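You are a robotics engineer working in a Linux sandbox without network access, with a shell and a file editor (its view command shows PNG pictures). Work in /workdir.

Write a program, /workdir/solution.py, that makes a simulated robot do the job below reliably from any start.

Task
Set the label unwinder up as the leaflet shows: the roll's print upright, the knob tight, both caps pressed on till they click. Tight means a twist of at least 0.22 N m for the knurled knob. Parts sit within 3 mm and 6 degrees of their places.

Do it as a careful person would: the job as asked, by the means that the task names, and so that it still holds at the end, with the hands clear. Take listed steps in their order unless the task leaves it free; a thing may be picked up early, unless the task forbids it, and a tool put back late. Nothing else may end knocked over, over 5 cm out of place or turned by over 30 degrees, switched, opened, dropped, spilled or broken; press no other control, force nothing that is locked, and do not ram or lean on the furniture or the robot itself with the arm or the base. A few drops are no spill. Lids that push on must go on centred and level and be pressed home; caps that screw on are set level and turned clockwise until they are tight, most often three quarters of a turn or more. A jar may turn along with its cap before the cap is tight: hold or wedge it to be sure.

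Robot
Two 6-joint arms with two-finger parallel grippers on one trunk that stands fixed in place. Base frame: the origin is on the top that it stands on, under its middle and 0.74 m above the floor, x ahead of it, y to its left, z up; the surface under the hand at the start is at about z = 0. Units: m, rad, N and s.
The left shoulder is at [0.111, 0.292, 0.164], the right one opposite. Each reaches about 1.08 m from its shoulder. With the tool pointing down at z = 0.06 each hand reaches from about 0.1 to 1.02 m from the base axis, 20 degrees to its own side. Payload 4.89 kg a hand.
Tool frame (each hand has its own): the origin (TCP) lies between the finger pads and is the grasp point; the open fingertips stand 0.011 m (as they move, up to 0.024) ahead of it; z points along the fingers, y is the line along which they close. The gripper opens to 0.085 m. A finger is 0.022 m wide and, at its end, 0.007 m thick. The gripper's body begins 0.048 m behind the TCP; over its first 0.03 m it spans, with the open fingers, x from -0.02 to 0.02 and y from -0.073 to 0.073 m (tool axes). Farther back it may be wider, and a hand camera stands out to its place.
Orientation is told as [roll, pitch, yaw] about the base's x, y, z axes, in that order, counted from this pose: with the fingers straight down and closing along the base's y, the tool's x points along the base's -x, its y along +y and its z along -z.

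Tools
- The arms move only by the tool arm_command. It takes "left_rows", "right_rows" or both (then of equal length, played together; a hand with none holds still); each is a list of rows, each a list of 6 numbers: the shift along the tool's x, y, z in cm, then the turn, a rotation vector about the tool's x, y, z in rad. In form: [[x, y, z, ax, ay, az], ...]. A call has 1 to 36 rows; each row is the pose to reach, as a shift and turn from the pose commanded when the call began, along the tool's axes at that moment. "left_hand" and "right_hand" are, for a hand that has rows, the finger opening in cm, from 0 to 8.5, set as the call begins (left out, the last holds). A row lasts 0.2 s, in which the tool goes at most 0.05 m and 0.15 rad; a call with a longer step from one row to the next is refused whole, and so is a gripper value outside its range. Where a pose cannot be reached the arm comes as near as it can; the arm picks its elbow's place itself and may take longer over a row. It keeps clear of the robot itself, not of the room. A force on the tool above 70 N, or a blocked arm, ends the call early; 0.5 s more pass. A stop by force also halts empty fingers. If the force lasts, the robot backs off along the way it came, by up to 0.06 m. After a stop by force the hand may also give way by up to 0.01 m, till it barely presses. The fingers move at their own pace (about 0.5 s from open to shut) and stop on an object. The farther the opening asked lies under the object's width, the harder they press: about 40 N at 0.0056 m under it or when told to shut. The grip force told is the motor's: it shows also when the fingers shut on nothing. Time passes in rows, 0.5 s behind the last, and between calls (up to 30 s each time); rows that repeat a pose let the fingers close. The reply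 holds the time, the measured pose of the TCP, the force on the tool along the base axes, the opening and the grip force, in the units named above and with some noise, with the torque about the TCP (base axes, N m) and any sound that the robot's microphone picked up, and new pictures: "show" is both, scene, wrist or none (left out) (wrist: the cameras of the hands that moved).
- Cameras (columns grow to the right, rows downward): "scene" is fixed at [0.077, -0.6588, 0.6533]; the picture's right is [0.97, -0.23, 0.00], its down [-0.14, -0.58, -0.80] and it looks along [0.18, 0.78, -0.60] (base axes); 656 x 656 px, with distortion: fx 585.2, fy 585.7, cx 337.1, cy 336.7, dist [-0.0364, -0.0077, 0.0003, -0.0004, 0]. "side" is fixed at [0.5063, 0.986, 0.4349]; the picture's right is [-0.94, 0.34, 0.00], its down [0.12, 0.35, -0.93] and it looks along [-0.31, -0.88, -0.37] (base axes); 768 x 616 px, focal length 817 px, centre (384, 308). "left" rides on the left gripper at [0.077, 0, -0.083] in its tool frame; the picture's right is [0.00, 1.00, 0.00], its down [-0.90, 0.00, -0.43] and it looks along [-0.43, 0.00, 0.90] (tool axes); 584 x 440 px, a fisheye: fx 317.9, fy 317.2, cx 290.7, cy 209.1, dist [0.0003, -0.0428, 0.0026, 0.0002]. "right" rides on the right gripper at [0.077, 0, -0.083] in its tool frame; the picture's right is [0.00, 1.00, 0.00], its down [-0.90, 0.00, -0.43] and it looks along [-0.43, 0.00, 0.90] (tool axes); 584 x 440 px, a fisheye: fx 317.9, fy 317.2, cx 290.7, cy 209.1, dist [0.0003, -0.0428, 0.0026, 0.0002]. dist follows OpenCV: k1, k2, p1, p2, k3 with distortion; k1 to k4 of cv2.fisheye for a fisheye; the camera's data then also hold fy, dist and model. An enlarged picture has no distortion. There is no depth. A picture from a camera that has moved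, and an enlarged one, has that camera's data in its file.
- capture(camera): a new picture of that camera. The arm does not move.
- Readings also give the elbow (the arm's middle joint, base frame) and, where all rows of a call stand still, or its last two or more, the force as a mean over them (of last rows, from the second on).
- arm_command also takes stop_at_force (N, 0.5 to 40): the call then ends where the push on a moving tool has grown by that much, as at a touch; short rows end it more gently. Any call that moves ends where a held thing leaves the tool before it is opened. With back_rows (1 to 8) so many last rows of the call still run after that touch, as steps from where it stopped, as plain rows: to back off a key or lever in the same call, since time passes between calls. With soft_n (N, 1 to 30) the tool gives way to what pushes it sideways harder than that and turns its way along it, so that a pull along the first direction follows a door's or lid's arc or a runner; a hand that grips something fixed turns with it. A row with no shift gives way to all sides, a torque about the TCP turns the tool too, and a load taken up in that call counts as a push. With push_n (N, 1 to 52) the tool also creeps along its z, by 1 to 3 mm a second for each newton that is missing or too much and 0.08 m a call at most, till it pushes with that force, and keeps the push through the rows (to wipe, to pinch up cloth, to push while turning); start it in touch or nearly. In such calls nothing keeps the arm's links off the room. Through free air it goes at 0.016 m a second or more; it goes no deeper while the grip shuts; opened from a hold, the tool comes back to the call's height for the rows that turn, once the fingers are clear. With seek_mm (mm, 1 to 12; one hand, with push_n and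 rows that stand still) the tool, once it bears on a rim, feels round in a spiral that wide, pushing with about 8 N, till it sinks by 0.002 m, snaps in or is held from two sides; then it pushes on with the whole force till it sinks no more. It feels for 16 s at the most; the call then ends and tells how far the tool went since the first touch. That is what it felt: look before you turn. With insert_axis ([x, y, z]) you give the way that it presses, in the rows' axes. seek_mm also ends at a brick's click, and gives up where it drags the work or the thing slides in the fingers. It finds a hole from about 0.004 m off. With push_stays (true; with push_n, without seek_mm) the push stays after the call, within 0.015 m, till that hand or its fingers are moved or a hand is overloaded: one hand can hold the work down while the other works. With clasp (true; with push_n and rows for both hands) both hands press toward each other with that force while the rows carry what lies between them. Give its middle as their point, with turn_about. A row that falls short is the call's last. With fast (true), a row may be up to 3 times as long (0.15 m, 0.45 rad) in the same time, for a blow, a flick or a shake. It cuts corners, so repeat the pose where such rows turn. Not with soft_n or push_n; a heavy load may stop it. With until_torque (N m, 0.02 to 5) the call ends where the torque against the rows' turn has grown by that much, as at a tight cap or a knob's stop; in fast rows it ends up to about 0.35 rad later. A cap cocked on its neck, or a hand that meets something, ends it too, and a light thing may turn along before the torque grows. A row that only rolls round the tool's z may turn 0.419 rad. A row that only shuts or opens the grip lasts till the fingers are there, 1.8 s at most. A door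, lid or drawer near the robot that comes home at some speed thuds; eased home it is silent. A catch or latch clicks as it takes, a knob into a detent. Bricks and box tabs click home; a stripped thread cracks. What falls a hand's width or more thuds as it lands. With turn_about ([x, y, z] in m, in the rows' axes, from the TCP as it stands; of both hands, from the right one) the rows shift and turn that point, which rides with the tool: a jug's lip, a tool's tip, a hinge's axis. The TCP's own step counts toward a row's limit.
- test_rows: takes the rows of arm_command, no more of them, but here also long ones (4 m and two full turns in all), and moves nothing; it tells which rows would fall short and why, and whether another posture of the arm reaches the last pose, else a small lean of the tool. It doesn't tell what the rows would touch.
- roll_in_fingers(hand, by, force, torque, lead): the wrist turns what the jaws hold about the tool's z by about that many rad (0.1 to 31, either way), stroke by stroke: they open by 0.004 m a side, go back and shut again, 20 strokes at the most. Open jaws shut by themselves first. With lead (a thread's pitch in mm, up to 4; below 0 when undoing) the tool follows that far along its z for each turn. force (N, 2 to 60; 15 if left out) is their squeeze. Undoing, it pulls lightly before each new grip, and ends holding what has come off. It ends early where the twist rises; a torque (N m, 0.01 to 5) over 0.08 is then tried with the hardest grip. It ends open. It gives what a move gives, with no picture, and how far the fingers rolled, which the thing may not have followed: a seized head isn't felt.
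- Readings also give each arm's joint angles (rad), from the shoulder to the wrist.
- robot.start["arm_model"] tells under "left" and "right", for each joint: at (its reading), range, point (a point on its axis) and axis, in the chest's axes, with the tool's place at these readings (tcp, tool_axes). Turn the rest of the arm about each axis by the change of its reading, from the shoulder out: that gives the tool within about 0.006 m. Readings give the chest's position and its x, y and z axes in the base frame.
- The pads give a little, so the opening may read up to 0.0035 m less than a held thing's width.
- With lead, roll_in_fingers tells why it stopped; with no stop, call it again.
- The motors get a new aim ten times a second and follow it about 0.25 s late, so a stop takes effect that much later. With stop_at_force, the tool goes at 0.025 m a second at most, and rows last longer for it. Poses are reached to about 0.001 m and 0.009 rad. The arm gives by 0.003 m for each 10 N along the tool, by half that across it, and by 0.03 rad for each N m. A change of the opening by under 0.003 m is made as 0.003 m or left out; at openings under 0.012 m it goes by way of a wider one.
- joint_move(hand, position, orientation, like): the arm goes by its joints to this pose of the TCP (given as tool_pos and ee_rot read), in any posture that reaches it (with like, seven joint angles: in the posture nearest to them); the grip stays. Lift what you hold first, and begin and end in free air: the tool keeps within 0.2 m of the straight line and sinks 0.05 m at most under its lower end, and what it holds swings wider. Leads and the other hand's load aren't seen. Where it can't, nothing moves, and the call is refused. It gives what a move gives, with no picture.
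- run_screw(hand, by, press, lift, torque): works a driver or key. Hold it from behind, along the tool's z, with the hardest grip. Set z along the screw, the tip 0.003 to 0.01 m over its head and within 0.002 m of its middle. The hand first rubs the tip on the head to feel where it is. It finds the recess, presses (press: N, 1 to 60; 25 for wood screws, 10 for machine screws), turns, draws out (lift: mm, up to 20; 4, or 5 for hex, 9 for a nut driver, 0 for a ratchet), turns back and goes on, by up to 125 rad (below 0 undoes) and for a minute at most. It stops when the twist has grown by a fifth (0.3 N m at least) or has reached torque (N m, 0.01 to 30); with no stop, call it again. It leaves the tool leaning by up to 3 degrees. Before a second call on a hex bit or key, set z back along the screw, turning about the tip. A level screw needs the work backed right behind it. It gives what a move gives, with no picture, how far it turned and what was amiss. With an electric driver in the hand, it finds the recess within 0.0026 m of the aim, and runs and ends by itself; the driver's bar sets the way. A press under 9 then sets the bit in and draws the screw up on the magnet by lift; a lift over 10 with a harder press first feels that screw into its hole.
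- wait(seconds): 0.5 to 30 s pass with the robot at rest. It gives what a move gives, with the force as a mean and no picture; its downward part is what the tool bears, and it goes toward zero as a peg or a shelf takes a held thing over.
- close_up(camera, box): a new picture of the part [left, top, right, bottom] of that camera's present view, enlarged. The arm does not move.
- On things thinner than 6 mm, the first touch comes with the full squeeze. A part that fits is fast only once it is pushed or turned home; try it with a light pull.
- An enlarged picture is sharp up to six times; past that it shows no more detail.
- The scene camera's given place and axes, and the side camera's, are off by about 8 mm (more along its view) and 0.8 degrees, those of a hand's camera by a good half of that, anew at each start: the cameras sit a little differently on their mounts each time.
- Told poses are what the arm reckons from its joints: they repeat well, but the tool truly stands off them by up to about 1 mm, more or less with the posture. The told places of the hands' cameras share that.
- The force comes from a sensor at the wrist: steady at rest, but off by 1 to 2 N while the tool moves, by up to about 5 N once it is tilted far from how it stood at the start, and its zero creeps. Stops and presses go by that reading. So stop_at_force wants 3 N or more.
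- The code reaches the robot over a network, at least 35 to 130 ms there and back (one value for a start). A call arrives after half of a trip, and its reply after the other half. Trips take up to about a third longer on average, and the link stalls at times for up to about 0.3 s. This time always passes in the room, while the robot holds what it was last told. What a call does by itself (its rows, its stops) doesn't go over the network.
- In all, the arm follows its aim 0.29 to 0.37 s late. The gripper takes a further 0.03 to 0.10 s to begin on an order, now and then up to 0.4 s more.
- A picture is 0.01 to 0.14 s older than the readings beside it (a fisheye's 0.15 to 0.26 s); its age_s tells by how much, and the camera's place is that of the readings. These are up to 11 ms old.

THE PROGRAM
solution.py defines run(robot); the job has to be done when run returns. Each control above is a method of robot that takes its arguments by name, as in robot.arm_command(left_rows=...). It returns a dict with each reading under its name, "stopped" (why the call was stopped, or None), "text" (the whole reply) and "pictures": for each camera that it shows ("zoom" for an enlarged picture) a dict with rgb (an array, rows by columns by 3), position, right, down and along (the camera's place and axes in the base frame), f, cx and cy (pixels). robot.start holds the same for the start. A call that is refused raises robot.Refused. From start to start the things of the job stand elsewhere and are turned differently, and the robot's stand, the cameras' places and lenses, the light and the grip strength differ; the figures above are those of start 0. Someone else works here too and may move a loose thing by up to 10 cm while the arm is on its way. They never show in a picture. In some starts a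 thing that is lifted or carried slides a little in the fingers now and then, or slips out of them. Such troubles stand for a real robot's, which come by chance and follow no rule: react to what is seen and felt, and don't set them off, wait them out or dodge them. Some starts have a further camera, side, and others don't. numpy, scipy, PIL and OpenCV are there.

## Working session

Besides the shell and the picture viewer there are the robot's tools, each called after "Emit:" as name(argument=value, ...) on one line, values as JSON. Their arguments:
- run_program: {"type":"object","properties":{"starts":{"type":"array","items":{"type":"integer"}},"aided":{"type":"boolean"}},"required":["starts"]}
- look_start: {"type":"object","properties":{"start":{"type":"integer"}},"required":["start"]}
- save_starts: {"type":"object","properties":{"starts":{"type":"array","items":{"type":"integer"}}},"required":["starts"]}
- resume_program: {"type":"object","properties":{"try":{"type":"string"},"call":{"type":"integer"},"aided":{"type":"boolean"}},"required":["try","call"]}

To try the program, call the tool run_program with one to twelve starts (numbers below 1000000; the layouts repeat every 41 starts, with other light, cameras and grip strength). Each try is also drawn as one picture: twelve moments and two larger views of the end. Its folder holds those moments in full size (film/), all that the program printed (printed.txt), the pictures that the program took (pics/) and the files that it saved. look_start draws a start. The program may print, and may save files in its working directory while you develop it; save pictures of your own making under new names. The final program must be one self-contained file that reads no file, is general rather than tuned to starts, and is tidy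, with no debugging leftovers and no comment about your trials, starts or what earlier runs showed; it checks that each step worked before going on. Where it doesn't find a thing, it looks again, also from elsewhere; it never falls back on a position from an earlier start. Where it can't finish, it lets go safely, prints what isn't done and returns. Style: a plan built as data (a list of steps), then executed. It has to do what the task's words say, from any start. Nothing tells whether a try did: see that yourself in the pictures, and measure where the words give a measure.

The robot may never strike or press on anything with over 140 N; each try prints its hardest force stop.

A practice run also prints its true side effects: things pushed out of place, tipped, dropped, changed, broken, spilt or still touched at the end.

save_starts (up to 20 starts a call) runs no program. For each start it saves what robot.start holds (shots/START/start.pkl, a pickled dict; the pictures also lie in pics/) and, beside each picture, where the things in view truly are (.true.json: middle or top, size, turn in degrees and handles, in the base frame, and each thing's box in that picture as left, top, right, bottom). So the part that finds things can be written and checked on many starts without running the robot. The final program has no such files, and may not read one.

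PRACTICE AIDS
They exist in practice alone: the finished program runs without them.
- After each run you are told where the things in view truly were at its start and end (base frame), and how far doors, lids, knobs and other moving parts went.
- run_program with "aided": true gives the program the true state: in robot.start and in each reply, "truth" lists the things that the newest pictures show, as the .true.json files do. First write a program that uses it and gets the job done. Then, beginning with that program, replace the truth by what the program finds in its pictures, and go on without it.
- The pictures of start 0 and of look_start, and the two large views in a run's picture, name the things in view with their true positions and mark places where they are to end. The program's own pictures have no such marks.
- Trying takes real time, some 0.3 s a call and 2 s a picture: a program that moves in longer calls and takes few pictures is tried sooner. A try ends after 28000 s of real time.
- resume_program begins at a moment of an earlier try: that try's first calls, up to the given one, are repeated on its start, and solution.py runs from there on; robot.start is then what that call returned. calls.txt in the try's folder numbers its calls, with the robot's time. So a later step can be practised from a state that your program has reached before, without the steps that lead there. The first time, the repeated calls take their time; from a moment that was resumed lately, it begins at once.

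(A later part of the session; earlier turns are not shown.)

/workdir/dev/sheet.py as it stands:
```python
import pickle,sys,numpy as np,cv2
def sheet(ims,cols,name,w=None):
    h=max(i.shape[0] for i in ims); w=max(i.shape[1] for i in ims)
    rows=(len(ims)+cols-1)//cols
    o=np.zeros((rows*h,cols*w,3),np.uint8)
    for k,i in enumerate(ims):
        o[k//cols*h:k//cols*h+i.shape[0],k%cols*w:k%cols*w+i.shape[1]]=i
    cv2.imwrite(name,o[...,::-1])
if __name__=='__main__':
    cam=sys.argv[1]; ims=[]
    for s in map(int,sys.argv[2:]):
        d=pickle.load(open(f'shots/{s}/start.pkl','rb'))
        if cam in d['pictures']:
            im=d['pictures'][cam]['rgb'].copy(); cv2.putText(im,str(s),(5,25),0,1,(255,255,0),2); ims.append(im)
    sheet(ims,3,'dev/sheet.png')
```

View /workdir/dev/sheet.png

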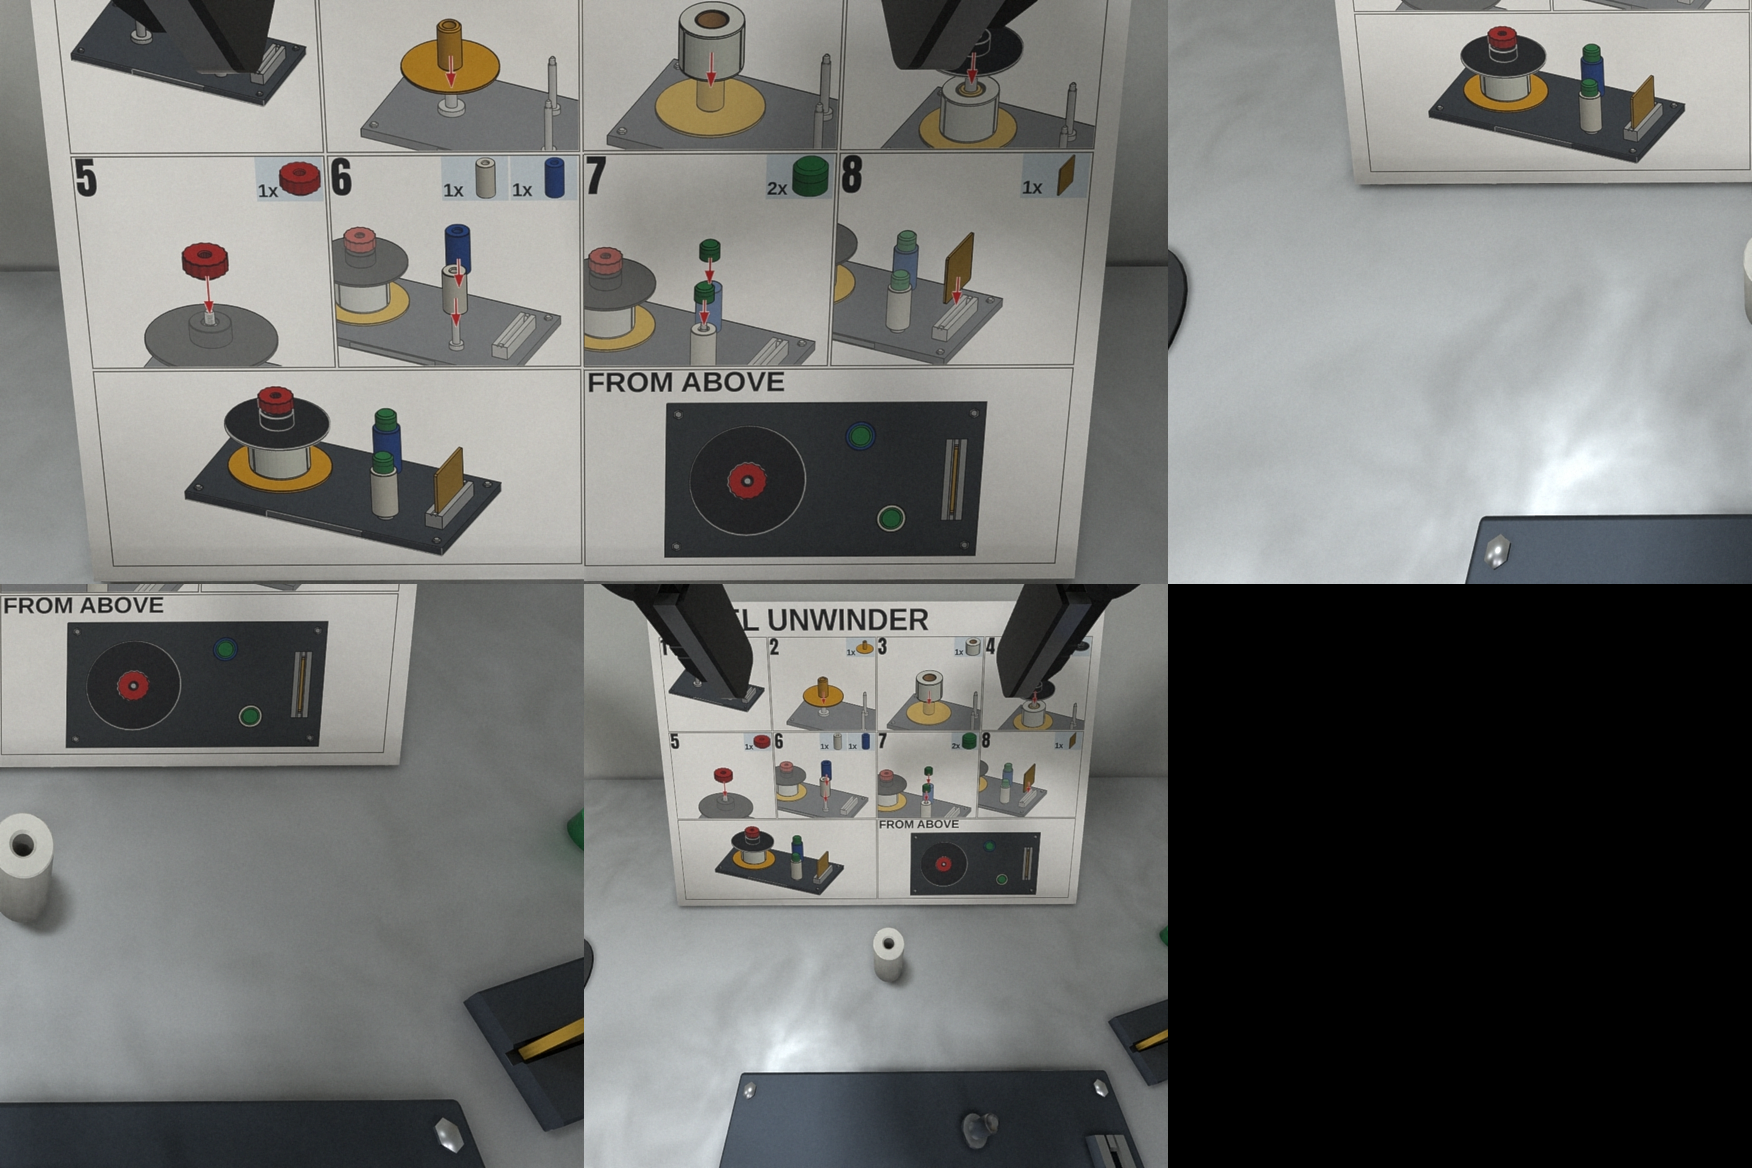

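```bash
cd /workdir; cat > dev/cam.py <<'E'
import numpy as np, cv2, json, glob, pickle
def project(c,P):
    P=np.asarray(P,float); d=P-np.asarray(c['position'])
    x=d@np.asarray(c['right']);y=d@np.asarray(c['down']);z=d@np.asarray(c['along'])
    fy=c.get('fy',c['f'])
    m=c.get('model')
    if m=='fisheye':
        r=np.hypot(x,y)+1e-12; th=np.arctan2(r,z); k=c['dist']
        t=th*(1+k[0]*th**2+k[1]*th**4+k[2]*th**6+k[3]*th**8)
        u,v=t*x/r,t*y/r
    else:
        u,v=x/z,y/z
        if m=='radial':
            k=c['dist']; r2=u*u+v*v; s=1+k[0]*r2+k[1]*r2**2+k[4]*r2**3
            u,v=u*s+2*k[2]*u*v+k[3]*(r2+2*u*u), v*s+k[2]*(r2+2*v*v)+2*k[3]*u*v
    return np.stack([c['f']*u+c['cx'],fy*v+c['cy']],-1)
def things(s):
    th={}
    for f in glob.glob(f'shots/{s}/pics/*.true.json'):
        for t in json.load(open(f))['things']:
            th[(t['name'],tuple(t['centre']))]=t
    return list(th.values())
def start(s): return pickle.load(open(f'shots/{s}/start.pkl','rb'))
def warp(c,P):
    uv=project(c,P).astype(np.float32)
    return cv2.remap(c['rgb'],uv[...,0],uv[...,1],cv2.INTER_LINEAR)
def loadpic(f):
    c=json.load(open(f[:-4]+'.json')); c['rgb']=cv2.imread(f)[...,::-1].copy()
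    for k in ('position','right','down','along'): c[k]=np.array(c[k])
    return c
E
python3 - <<'E'
import sys; sys.path.insert(0,'dev')
from cam import *; from sheet import sheet
ims=[];rolls=[]
import collections
R=collections.defaultdict(list)
for s in range(40):
    d=start(s); th=things(s)
    for t in th: R[t['name']].append(t['centre']+[t['yaw'],t['tilt']]+t['size'])
    L=[t for t in th if t['name']=='leaflet']
    best=None
    for cam in ('side','scene'):
        for t in json.load(open(f'shots/{s}/pics/000_{cam}.true.json'))['things'] if cam in d['pictures'] else []:
            if t['name'].endswith('label roll') and best is None:
                b=t['box']; cx,cy=(b[0]+b[2])//2,(b[1]+b[3])//2; h=max(b[2]-b[0],b[3]-b[1])*.7
                best=cv2.resize(cv2.getRectSubPix(d['pictures'][cam]['rgb'],(int(2*h),int(2*h)),(cx,cy)),(130,130))
    if best is not None:
        cv2.putText(best,str(s),(2,14),0,.5,(255,255,0),1); rolls.append(best)
    if not L: print(s,'no leaflet'); continue
    L=L[0]; a=np.radians(L['yaw']); ex=np.array([np.cos(a),np.sin(a),0]); ey=np.array([-np.sin(a),np.cos(a),0])
    o=np.array(L['centre'])*[1,1,0]-ey*.0965; up=ey*.185+[0,0,.265]
    u,v=np.meshgrid(np.linspace(0.0,.21,220),np.linspace(.34,0,115))
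    P=o+u[...,None]*ex+v[...,None]*up
    im=warp(d['pictures']['right'],P)
    cv2.putText(im,str(s),(2,14),0,.5,(255,0,0),1); ims.append(im)
sheet(ims,7,'dev/sheet.png'); sheet(rolls,10,'dev/sheet2.png')
for k,v in R.items():
    v=np.array(v); print(k,len(v),v.min(0),v.max(0))
print([s for s in range(40) if 'side' not in start(s)['pictures']])
E
```

```text
Traceback (most recent call last):
  File "<stdin>", line 14, in <module>
KeyError: 'box'
```

View /workdir/dev/sheet.png

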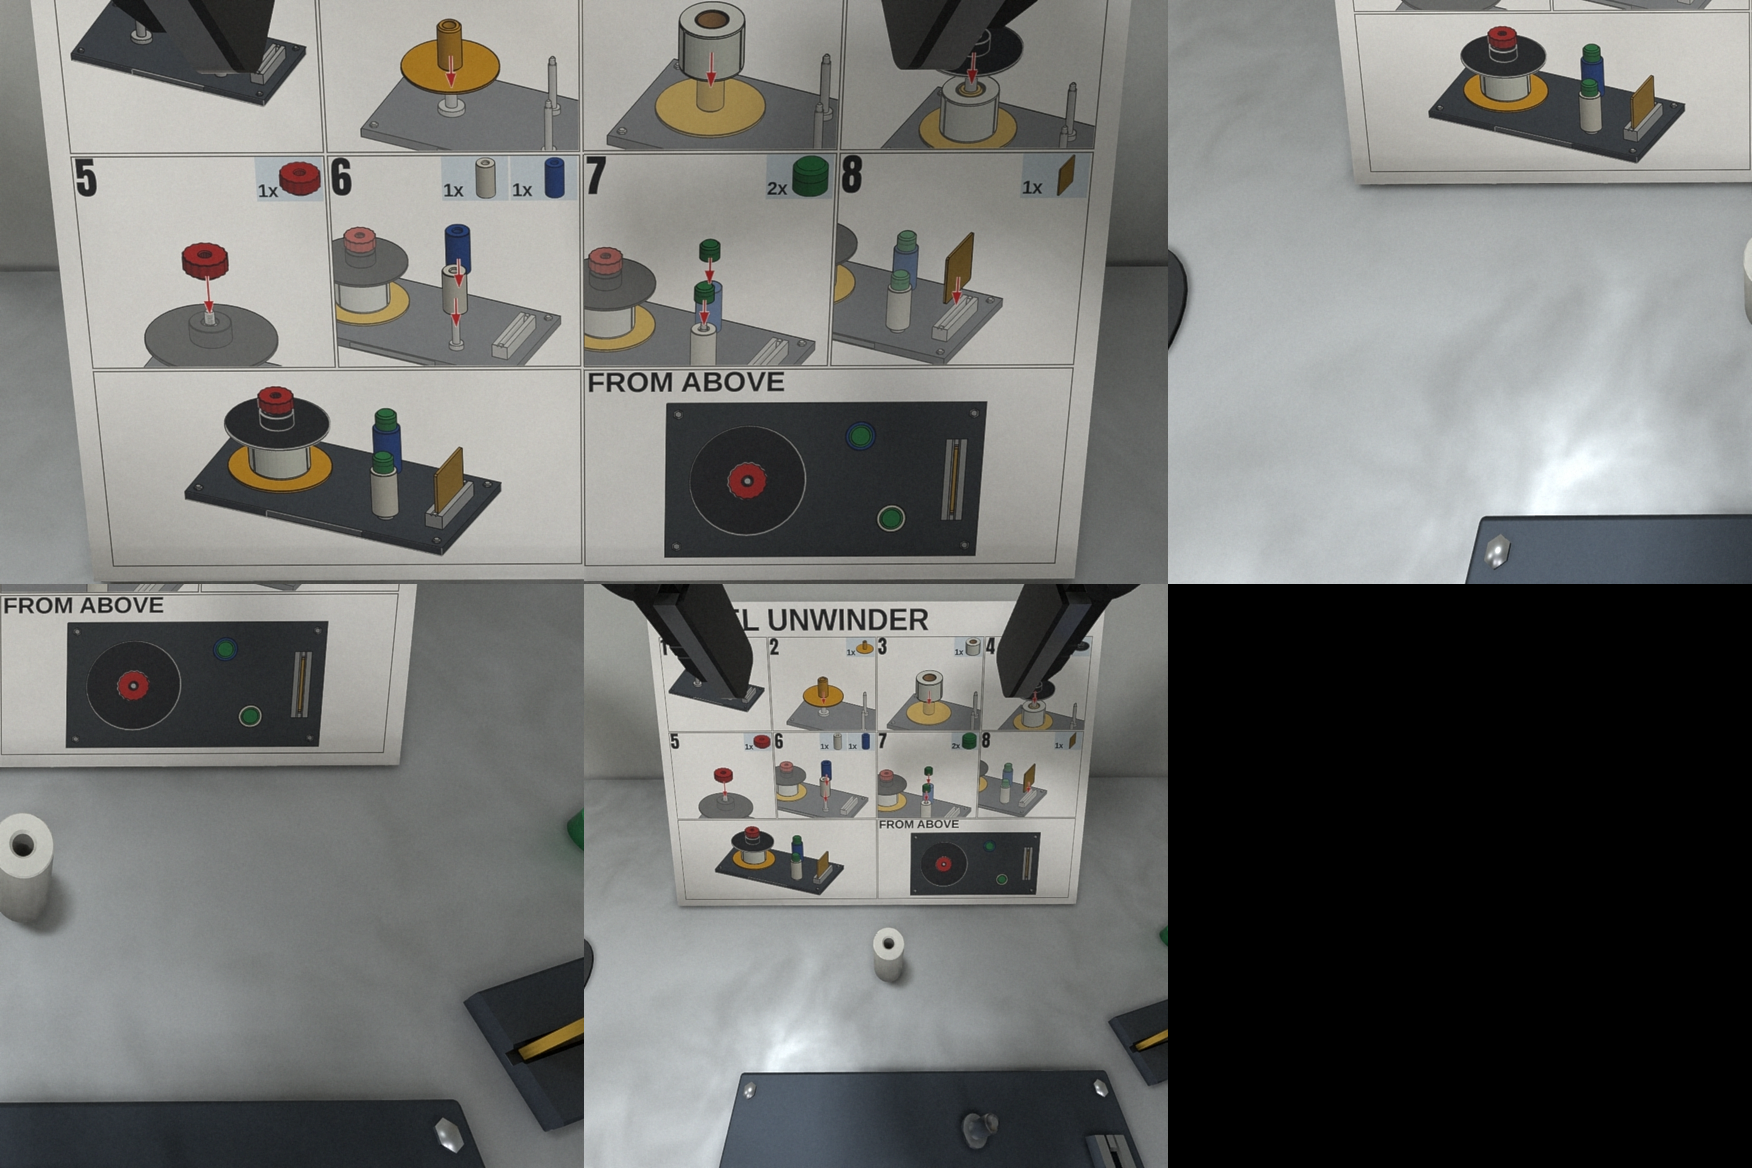

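View /workdir/dev/sheet2.png

```text
The path /workdir/dev/sheet2.png does not exist. Please provide a valid path.
```

```bash
cd /workdir; cat > dev/t1.py <<'E'
import sys; sys.path.insert(0,'dev')
from cam import *; from sheet import sheet
ims=[];rolls=[]
import collections
R=collections.defaultdict(list)
for s in range(40):
    d=start(s); th=things(s)
    for t in th: R[t['name']].append(t['centre']+[t['yaw'],t['tilt']]+t['size'])
    L=[t for t in th if t['name']=='leaflet']
    best=None
    for cam in ('side','scene'):
        for t in json.load(open(f'shots/{s}/pics/000_{cam}.true.json'))['things'] if cam in d['pictures'] else []:
            if t['name'].endswith('label roll') and best is None and 'box' in t:
                b=t['box']; cx,cy=(b[0]+b[2])//2,(b[1]+b[3])//2; h=max(b[2]-b[0],b[3]-b[1])*.7
                best=cv2.resize(cv2.getRectSubPix(d['pictures'][cam]['rgb'],(int(2*h),int(2*h)),(cx,cy)),(110,110))
    if best is not None:
        cv2.putText(best,str(s),(2,14),0,.5,(255,255,0),1); rolls.append(best)
    if not L: print(s,'no leaflet'); continue
    L=L[0]; a=np.radians(L['yaw']); ex=np.array([np.cos(a),np.sin(a),0]); ey=np.array([-np.sin(a),np.cos(a),0])
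    o=np.array(L['centre'])*[1,1,0]-ey*.0965; up=ey*.185+[0,0,.265]
    u,v=np.meshgrid(np.linspace(0.0,.21,200),np.linspace(.34,0,105))
    P=o+u[...,None]*ex+v[...,None]*up
    im=warp(d['pictures']['right'],P)
    cv2.putText(im,str(s),(2,14),0,.5,(255,0,0),1); ims.append(im)
sheet(ims,7,'dev/sheet.png'); sheet(rolls,10,'dev/sheet2.png')
np.set_printoptions(suppress=True,linewidth=200)
for k,v in R.items():
    v=np.array(v); print(k,len(v),v.min(0),v.max(0))
print([s for s in range(40) if 'side' not in start(s)['pictures']])
E
python3 dev/t1.py
```

```text
8 no leaflet
15 no leaflet
hub flange 40 [   0.061   -0.09     0.025 -172.       0.       0.1      0.1      0.05 ] [  0.46    0.615   0.025 178.      0.      0.1     0.1     0.05 ]
basil label roll 40 [   0.067   -0.022    0.023 -165.       0.       0.058    0.058    0.046] [  0.575   0.755   0.023 171.      0.      0.058   0.058   0.046]
cover flange 40 [   0.169    0.125    0.009 -173.       0.       0.1      0.1      0.018] [  0.569   0.73    0.009 178.      0.      0.1     0.1     0.018]
guide roller 80 [   0.043   -0.334    0.025 -175.       0.       0.026    0.026    0.05 ] [  0.566   0.281   0.025 176.      0.      0.026   0.026   0.05 ]
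peel plate 40 [   0.268   -0.289    0.036 -128.       0.       0.06     0.003    0.06 ] [  0.469   0.183   0.036 -69.      0.      0.06    0.003   0.06 ]
knurled knob 40 [   0.05    -0.031    0.009 -173.       0.       0.034    0.034    0.017] [  0.486   0.794   0.009 172.      0.      0.034   0.034   0.017]
retaining cap 80 [   0.026   -0.304    0.008 -177.       0.       0.02     0.02     0.016] [  0.54    0.429   0.008 179.      0.      0.02    0.02    0.016]
leaflet 38 [  0.528  -0.055   0.133 -99.      0.      0.42    0.193   0.265] [  0.632   0.301   0.133 -76.      0.      0.42    0.193   0.265]
plate stand 37 [   0.268   -0.289    0.008 -128.       0.       0.07     0.04     0.015] [  0.469   0.102   0.008 -69.      0.      0.07    0.04    0.015]
thick roller 13 [  0.26   -0.392   0.03  -90.     11.      0.034   0.124   0.034] [  0.31    0.058   0.03  -90.     11.      0.034   0.124   0.034]
thumb nut 13 [  0.385  -0.545   0.009 -90.      0.      0.028   0.028   0.017] [  0.435  -0.015   0.009 -90.      0.      0.028   0.028   0.017]
thinnest roller 7 [  0.26   -0.45    0.03  -90.     11.      0.022   0.124   0.022] [  0.31    0.      0.03  -90.     11.      0.022   0.124   0.022]
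thickest roller 3 [  0.26   -0.258   0.03  -90.     11.      0.04    0.124   0.04 ] [  0.31   -0.058   0.03  -90.     11.      0.04    0.124   0.04 ]
roller rack 4 [  0.26   -0.48    0.017 -90.      0.      0.22    0.12    0.034] [  0.31   -0.03    0.017 -90.      0.      0.22    0.12    0.034]
thin roller 1 [  0.31   -0.116   0.03  -90.     11.      0.028   0.124   0.028] [  0.31   -0.116   0.03  -90.     11.      0.028   0.124   0.028]
[]
```

View /workdir/dev/sheet.png

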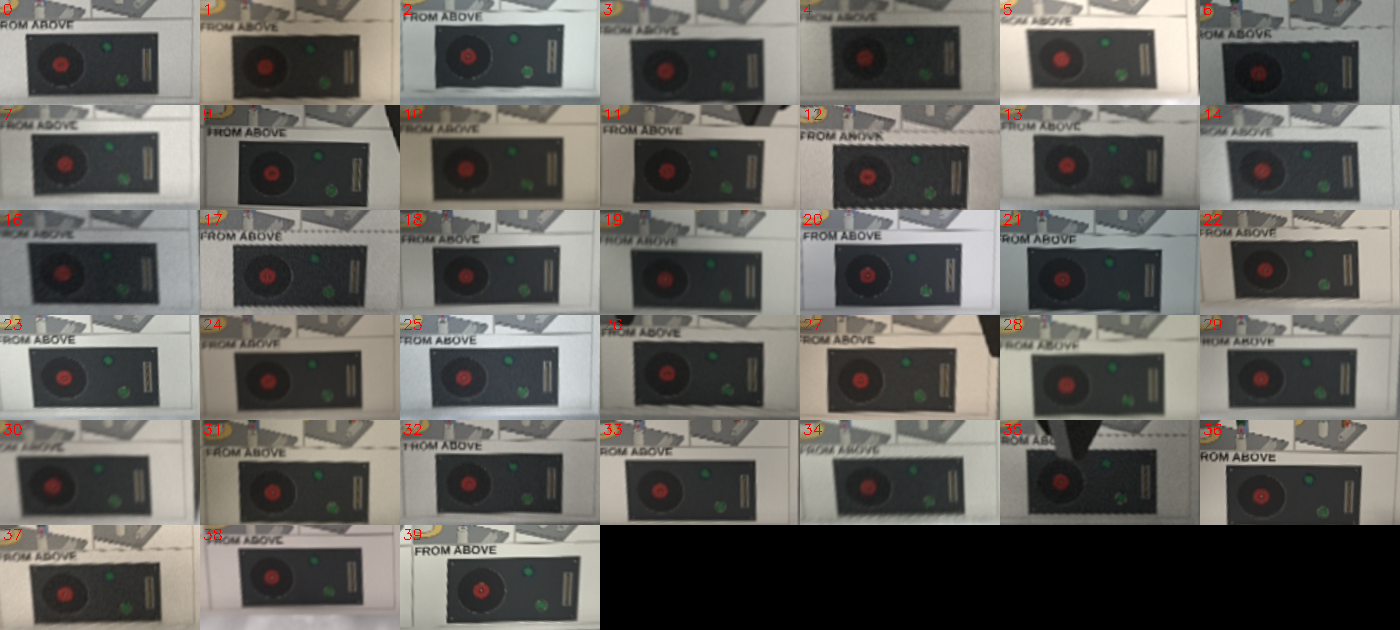

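View /workdir/dev/sheet2.png

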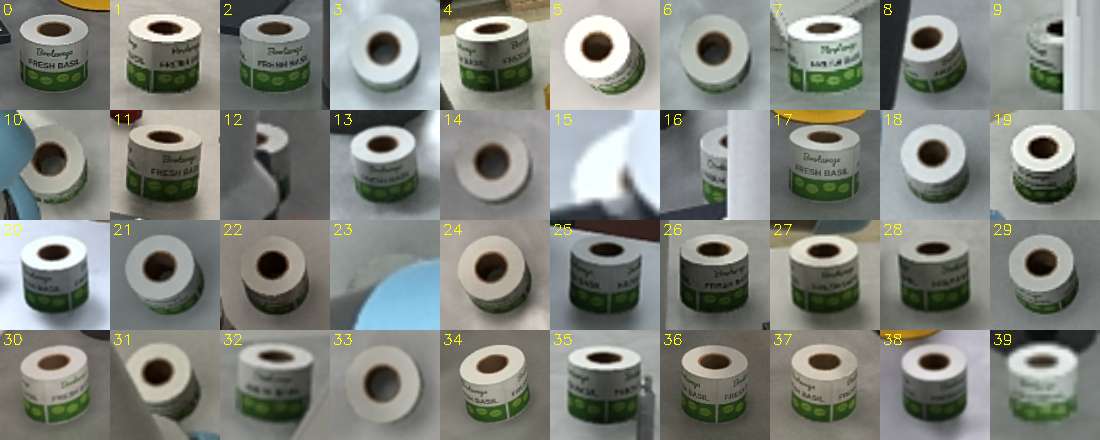

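```bash
cd /workdir; cat > dev/t2.py <<'E'
import sys; sys.path.insert(0,'dev')
from cam import *
N=['hub flange','basil label roll','cover flange','knurled knob','guide roller','retaining cap','peel plate']
for s in range(40):
    o=[]
    for t in things(s):
        if t['name'] in N:
            c=np.array(t['centre'][:2]); dl=np.linalg.norm(c-[.06,.42]); dr=np.linalg.norm(c-[.06,-.42]); d0=np.linalg.norm(c)
            if min(dl,dr)<.24 or d0<.13: o.append(f"{t['name'].split()[-1] if 'flange' not in t['name'] else t['name'].split()[0]}{c} L{dl:.3f} R{dr:.3f}"+(f" O{d0:.3f}" if d0<.13 else ''))
    if o: print(s,'; '.join(o))
E
python3 dev/t2.py; python3 - <<'E'
import sys; sys.path.insert(0,'dev')
from cam import *; from sheet import sheet
sheet([start(8)['pictures']['scene']['rgb'],start(8)['pictures']['side']['rgb'],start(11)['pictures']['scene']['rgb'],start(11)['pictures']['side']['rgb']],2,'dev/sheet.png')
E
```

```text
1 hub[0.061 0.21 ] L0.210 R0.630; cover[0.256 0.334] L0.214 R0.779; cap[ 0.106 -0.047] L0.469 R0.376 O0.116
2 roll[0.219 0.259] L0.226 R0.697
3 hub[0.114 0.272] L0.158 R0.694; knob[0.287 0.422] L0.227 R0.872; cap[ 0.215 -0.258] L0.695 R0.224
4 hub[0.205 0.367] L0.154 R0.800; roll[0.185 0.523] L0.162 R0.951
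5 roller[ 0.204 -0.235] L0.671 R0.234
7 roller[ 0.081 -0.215] L0.635 R0.206
8 hub[0.183 0.615] L0.231 R1.042; cover[0.195 0.426] L0.135 R0.857; roller[0.115 0.281] L0.149 R0.703
9 roll[0.208 0.304] L0.188 R0.739; knob[0.29 0.41] L0.230 R0.861
10 roller[ 0.103 -0.187] L0.609 R0.237; knob[0.202 0.395] L0.144 R0.827
11 hub[0.146 0.258] L0.183 R0.683; roller[ 0.043 -0.077] L0.497 R0.343 O0.088; knob[0.262 0.361] L0.210 R0.807
12 cover[0.298 0.414] L0.238 R0.867; roller[ 0.202 -0.257] L0.692 R0.216; knob[0.096 0.075] L0.347 R0.496 O0.122; cap[0.077 0.001] L0.419 R0.421 O0.077
13 roll[0.102 0.261] L0.164 R0.682; knob[0.279 0.354] L0.229 R0.804
14 roll[0.111 0.186] L0.239 R0.608
15 roller[0.128 0.231] L0.201 R0.655; cap[0.14  0.314] L0.133 R0.738
16 roll[0.127 0.224] L0.207 R0.647
17 roll[0.227 0.28 ] L0.218 R0.720
18 knob[0.12  0.285] L0.148 R0.708
19 hub[0.197 0.238] L0.228 R0.672; roll[0.281 0.407] L0.221 R0.856; knob[0.05  0.204] L0.216 R0.624
20 roller[ 0.179 -0.239] L0.670 R0.217
21 roller[ 0.222 -0.259] L0.698 R0.228
22 roll[0.216 0.344] L0.174 R0.780; roller[ 0.095 -0.293] L0.714 R0.132; knob[0.133 0.296] L0.144 R0.720; cap[ 0.098 -0.021] L0.443 R0.401 O0.100
23 roll[0.182 0.395] L0.125 R0.824; knob[0.235 0.317] L0.203 R0.757; cap[ 0.11  -0.048] L0.471 R0.375 O0.120
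24 knob[0.113 0.045] L0.379 R0.468 O0.122; cap[ 0.245 -0.304] L0.747 R0.218
25 roll[0.208 0.371] L0.156 R0.805; cap[ 0.124 -0.19 ] L0.613 R0.239
26 roll[0.246 0.359] L0.196 R0.801; knob[0.198 0.249] L0.220 R0.683; cap[0.058 0.066] L0.354 R0.486 O0.088
27 hub[0.159 0.296] L0.159 R0.723; roll[0.211 0.448] L0.154 R0.881; knob[0.274 0.356] L0.223 R0.805
28 roll[0.172 0.302] L0.163 R0.731
30 roller[ 0.282 -0.334] L0.786 R0.238
31 hub[0.179 0.295] L0.173 R0.725; roll[0.29  0.407] L0.230 R0.858; roller[ 0.114 -0.021] L0.444 R0.403 O0.116
32 cap[ 0.265 -0.302] L0.751 R0.237; cap[ 0.169 -0.22 ] L0.649 R0.228
33 hub[0.27  0.342] L0.224 R0.790; roller[ 0.214 -0.249] L0.686 R0.230
34 hub[0.15  0.291] L0.157 R0.717
35 hub[0.184 0.317] L0.161 R0.747
36 roll[0.228 0.33 ] L0.191 R0.769; roller[ 0.206 -0.24 ] L0.676 R0.232
37 roll[0.197 0.286] L0.192 R0.719; roller[ 0.08  -0.193] L0.613 R0.228
38 hub[0.105 0.272] L0.155 R0.693; roller[ 0.157 -0.216] L0.643 R0.226
39 hub[0.116 0.225] L0.203 R0.647; roller[ 0.182 -0.282] L0.713 R0.184; knob[0.244 0.406] L0.185 R0.846
```

View /workdir/dev/sheet.png

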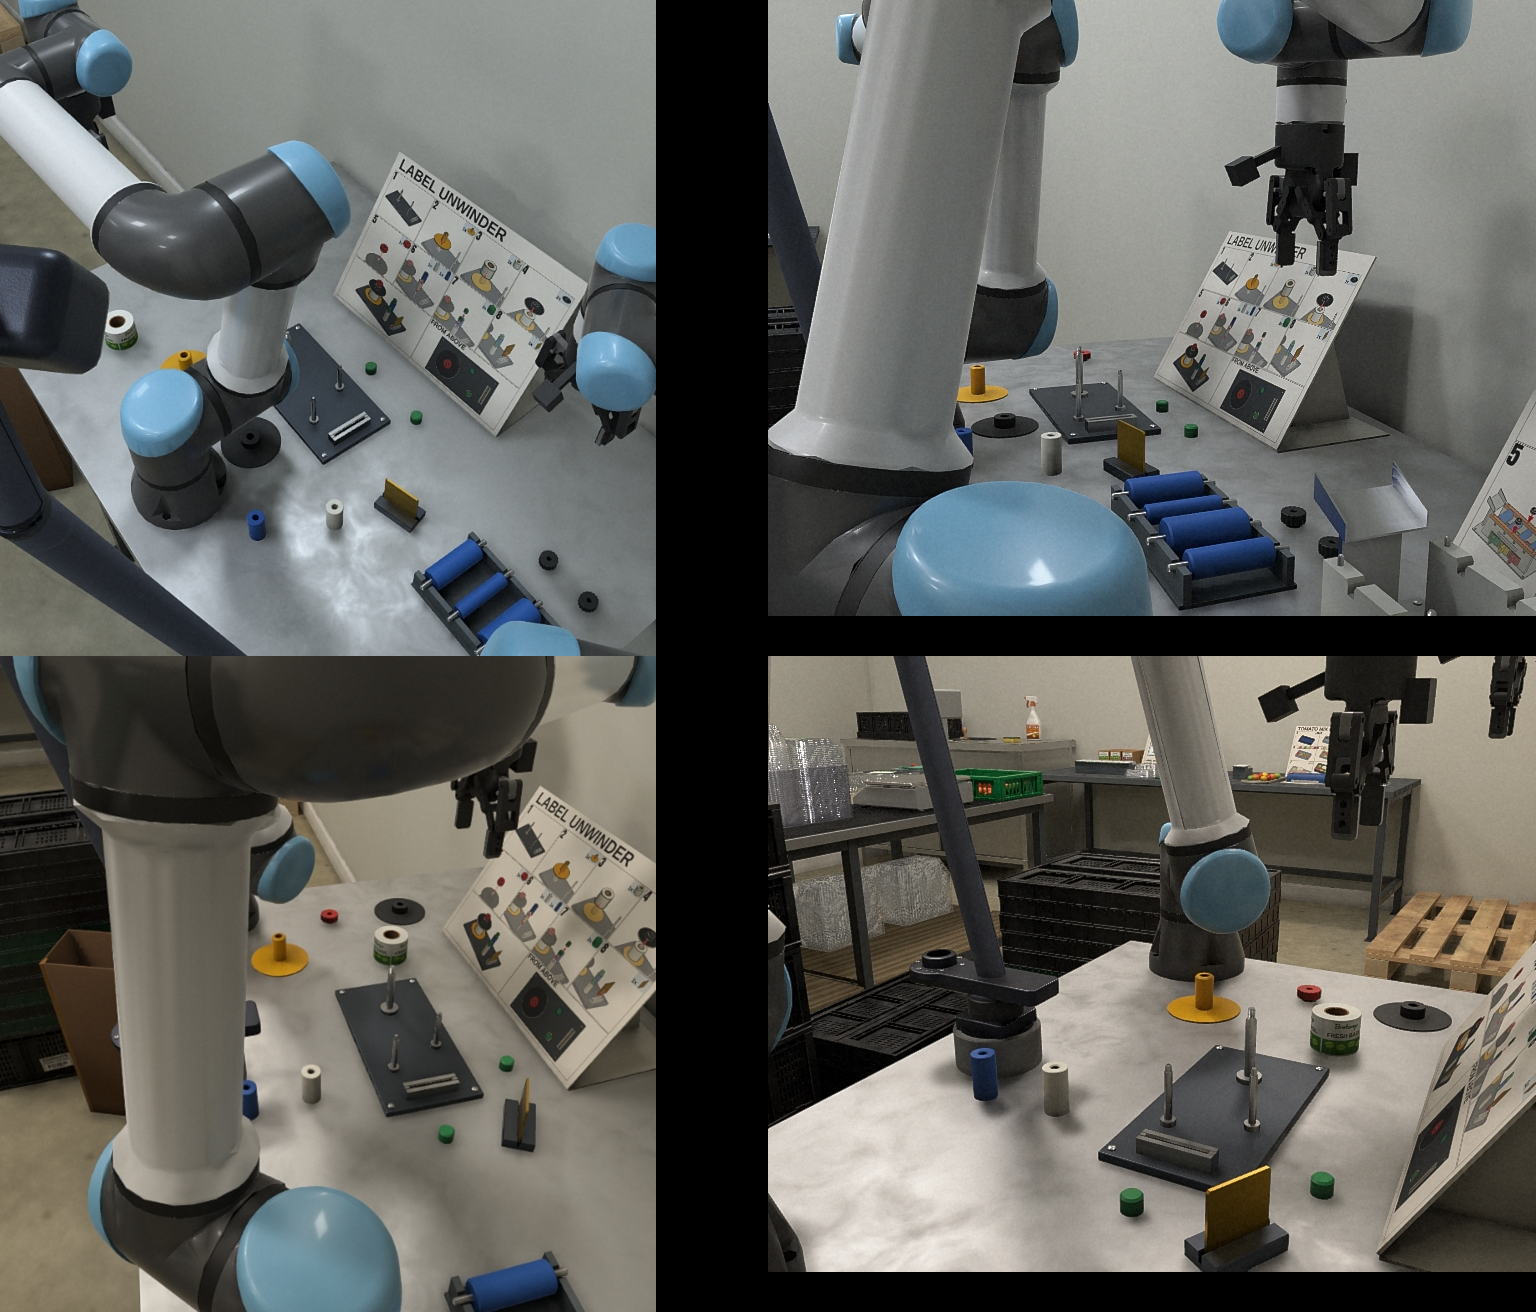

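```bash
cd /workdir; cat > dev/base0.py <<'E'
import numpy as np, cv2, pickle, time
from scipy.spatial.transform import Rotation as Rot
np.set_printoptions(suppress=True,linewidth=200,precision=4)
R0=np.diag([-1.,1,-1])
def down(yaw=0,lean=0): return Rot.from_euler('z',yaw).as_matrix()@Rot.from_euler('y',lean).as_matrix()@R0
class Bot:
    def __init__(s,robot): s.robot=robot; s.r=robot.start
    def pose(s,h): return np.array(s.r[h+'_tool_pos']), Rot.from_euler('xyz',s.r[h+'_ee_rot']).as_matrix()@R0
    def rows(s,h,p,R,step=.045):
        p0,Ra=s.pose(h)
        d=Ra.T@(np.array(p)-p0); w=Rot.from_matrix(Ra.T@R).as_rotvec()
        n=int(max(np.linalg.norm(d)/step,np.linalg.norm(w)/.14))+1
        return [list(map(float,np.r_[d*100,w]*(i+1)/n)) for i in range(n)]
    def move(s,h,p,R=None,step=.045,hold=2,**k):
        if R is None: R=s.pose(h)[1]
        rows=s.rows(h,p,R,step); rows+=[rows[-1]]*hold
        s.r=s.robot.arm_command(**{h+'_rows':rows},**k); return s.r
    def test(s,h,p,R):
        return s.robot.test_rows(**{h+'_rows':s.rows(h,p,R)})
    def brief(s,h):
        r=s.r; print(h,'t',r['time'],r[h+'_tool_pos'],r[h+'_ee_rot'],'F',r[h+'_contact_force'],'T',r[h+'_wrist_torque'],'w',r[h+'_width'],r[h+'_grasp_force'],'stop',r['stopped'],[l for l in r['text'].split('\n') if not l.startswith(('left','right','chest','time'))])
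    def zoom(s,h,P,half):
        p,R=s.pose(h); c=p+R@[.077,0,-.083]
        ax=np.array([R@[0,1,0],R@[-.902,0,-.431],R@[-.431,0,.902]]); d=ax@(np.array(P)-c)
        r=np.hypot(d[0],d[1])+1e-9; th=np.arctan2(r,d[2]); u,v=292+318*th*d[0]/r,215+318*th*d[1]/r
        w=318*half/np.linalg.norm(d)
        return s.robot.close_up(camera=h,box=[int(max(0,u-w)),int(max(0,v-w)),int(min(584,u+w)),int(min(440,v+w))])['pictures']['zoom']
E
cat dev/base0.py - > solution.py <<'E'
def run(robot):
    b=Bot(robot)
    def T(h,p,R):
        t=b.test(h,p,R); print(h,p,{k:v for k,v in t.items() if k not in('pictures',)})
    T('left',[.3,.42,.1],down())
    T('left',[.2,.42,.03],down())
    T('right',[0,0,.03],down())
    T('right',[.077,0,.01],down(np.pi*.8))
    T('right',[.4,.3,.01],down())
    T('right',[.2,.6,.01],down())
    b.move('left',[.3,.65,.35],down())
    for k,(x,y,yaw) in enumerate([(.36,.07,0),(.3,.02,np.pi/2),(.3,.12,-np.pi/2),(.25,.07,-2.6)]):
        b.move('right',[x,y,.2],down(yaw)); b.brief('right')
        robot.capture(camera='right')
        b.zoom('right',[.31,.07,0.02],.17)
        b.zoom('right',[.31,.14,0.05],.06)
        b.zoom('right',[.31,-.0,0.03],.08)
E
```

```text
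(no output)
```

Emit:
run_program(starts=[0])

```text
start 0: the program ran to its end; ended at 16 s after 27 calls; force stops 0; side effects: none; picture: runs/004_start0/film.png
truly, at the start (base frame, m): hub flange middle [0.144, 0.11, 0.025], turned -95.0 degrees; basil label roll middle [0.249, 0.262, 0.023], turned 13.0 degrees; cover flange middle [0.459, 0.399, 0.009], turned -129.0 degrees; guide roller middle [0.314, -0.133, 0.025], turned -171.0 degrees; guide roller middle [0.479, 0.079, 0.025], turned 1.0 degrees; peel plate middle [0.424, -0.141, 0.036], turned -77.0 degrees; knurled knob middle [0.298, 0.458, 0.009], turned -140.0 degrees; retaining cap middle [0.199, -0.006, 0.008], turned -132.0 degrees; retaining cap middle [0.5, -0.201, 0.008], turned 179.0 degrees; leaflet middle [0.632, 0.089, 0.133], turned -90.0 degrees; plate stand middle [0.424, -0.141, 0.008], turned -77.0 degrees
truly, at the end (base frame, m): hub flange middle [0.144, 0.11, 0.025], turned -95.0 degrees; basil label roll middle [0.249, 0.262, 0.023], turned 13.0 degrees; cover flange middle [0.459, 0.399, 0.009], turned -129.0 degrees; guide roller middle [0.314, -0.133, 0.025], turned -171.0 degrees; guide roller middle [0.479, 0.079, 0.025], turned 1.0 degrees; peel plate middle [0.424, -0.141, 0.036], turned -77.0 degrees; knurled knob middle [0.298, 0.458, 0.009], turned -140.0 degrees; retaining cap middle [0.199, -0.006, 0.008], turned -132.0 degrees; retaining cap middle [0.5, -0.201, 0.008], turned 179.0 degrees; plate stand middle [0.424, -0.141, 0.008], turned -77.0 degrees; leaflet middle [0.632, 0.089, 0.133], turned -90.0 degrees; thick roller middle [0.31, -0.342, 0.03], turned -90.0 degrees
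reach', 'every row is in reach': ''}
left [0.2, 0.42, 0.03] {'stopped': None, 'text': "left hand would fall short: row 8, 9 (row 8: the arm would meet the robot's body; short by 0.042 m and 0.0 rad; no clear posture reaches the last pose from here; it does with the tool turned by [0.0, 0.524, 0.0] rad about the base axes)", 'left hand would fall short': "row 8, 9 (row 8: the arm would meet the robot's body; short by 0.042 m and 0.0 rad; no clear posture reaches the last pose from here; it does with the tool turned by [0.0, 0.524, 0.0] rad about the base axes)"}
right [0, 0, 0.03] {'stopped': None, 'text': "right hand would fall short: row 12, 13, 14 (row 12: the arm would meet the robot's body; short by 0.02 m and 0.0 rad; no clear posture reaches the last pose from here)", 'right hand would fall short': "row 12, 13, 14 (row 12: the arm would meet the robot's body; short by 0.02 m and 0.0 rad; no clear posture reaches the last pose from here)"}
right [0.077, 0, 0.01] {'stopped': None, 'text': "right hand would fall short: row 18 (row 18: the arm would meet the robot's body; short by 0.011 m and 0.052 rad; no clear posture reaches the last pose from here; it does with the tool turned by [-0.035, 0.262, 0.0] rad about the base axes)", 'right hand would fall short': "row 18 (row 18: the arm would meet the robot's body; short by 0.011 m and 0.052 rad; no clear posture reaches the last pose from here; it does with the tool turned by [-0.035, 0.262, 0.0] rad about the base axes)"}
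right [0.4, 0.3, 0.01] {'stopped': None, 'text': 'every row is in reach', 'every row is in reach': ''}
right [0.2, 0.6, 0.01] {'stopped': None, 'text': "right hand would fall short: row 16, 17, 18, 19 (row 16: the arm would meet the robot's body; short by 0.039 m and 0.0 rad; no clear posture reaches the last pose from here)", 'right hand would fall short': "row 16, 17, 18, 19 (row 16: the arm would meet the robot's body; short by 0.039 m and 0.0 rad; no clear posture reaches the last pose from here)"}
right t 5.1 [0.36, 0.0703, 0.1999] [0.0, 0.0, 0.0] F [0.3, -0.5, 0.9] T [0.06, 0.04, 0.01] w 0.0853 0.0 stop None []
right t 8.9 [0.2996, 0.0192, 0.2] [0.0, -0.004, 1.571] F [0.7, 0.4, 0.3] T [-0.06, 0.11, 0.02] w 0.0853 0.1 stop None []
right t 13.5 [0.299, 0.0978, 0.1999] [0.005, -0.003, -2.319] F [0.0, -0.6, -0.1] T [0.08, 0.0, -0.01] w 0.0853 0.0 stop None []
right t 15.4 [0.2503, 0.0696, 0.1998] [0.003, 0.0, -2.604] F [-0.1, 0.2, 0.4] T [-0.01, -0.04, 0.0] w 0.0853 0.2 stop None []
```

```bash
cd /workdir; python3 -c "
import sys; sys.path.insert(0,'dev')
from sheet import sheet
import cv2,glob
fs=sorted(glob.glob('runs/004_start0/pics/*.png'))[4:]
print(fs)
sheet([cv2.imread(f)[...,::-1] for f in [fs[i] for i in (1,2,3,5,6,7)]],3,'dev/sheet.png')"
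```

```text
['runs/004_start0/pics/010_right.png', 'runs/004_start0/pics/011_zoom.png', 'runs/004_start0/pics/012_zoom.png', 'runs/004_start0/pics/013_zoom.png', 'runs/004_start0/pics/015_right.png', 'runs/004_start0/pics/016_zoom.png', 'runs/004_start0/pics/017_zoom.png', 'runs/004_start0/pics/018_zoom.png', 'runs/004_start0/pics/021_right.png', 'runs/004_start0/pics/022_zoom.png', 'runs/004_start0/pics/023_zoom.png', 'runs/004_start0/pics/024_zoom.png', 'runs/004_start0/pics/026_right.png', 'runs/004_start0/pics/027_zoom.png', 'runs/004_start0/pics/028_zoom.png', 'runs/004_start0/pics/029_zoom.png']
```

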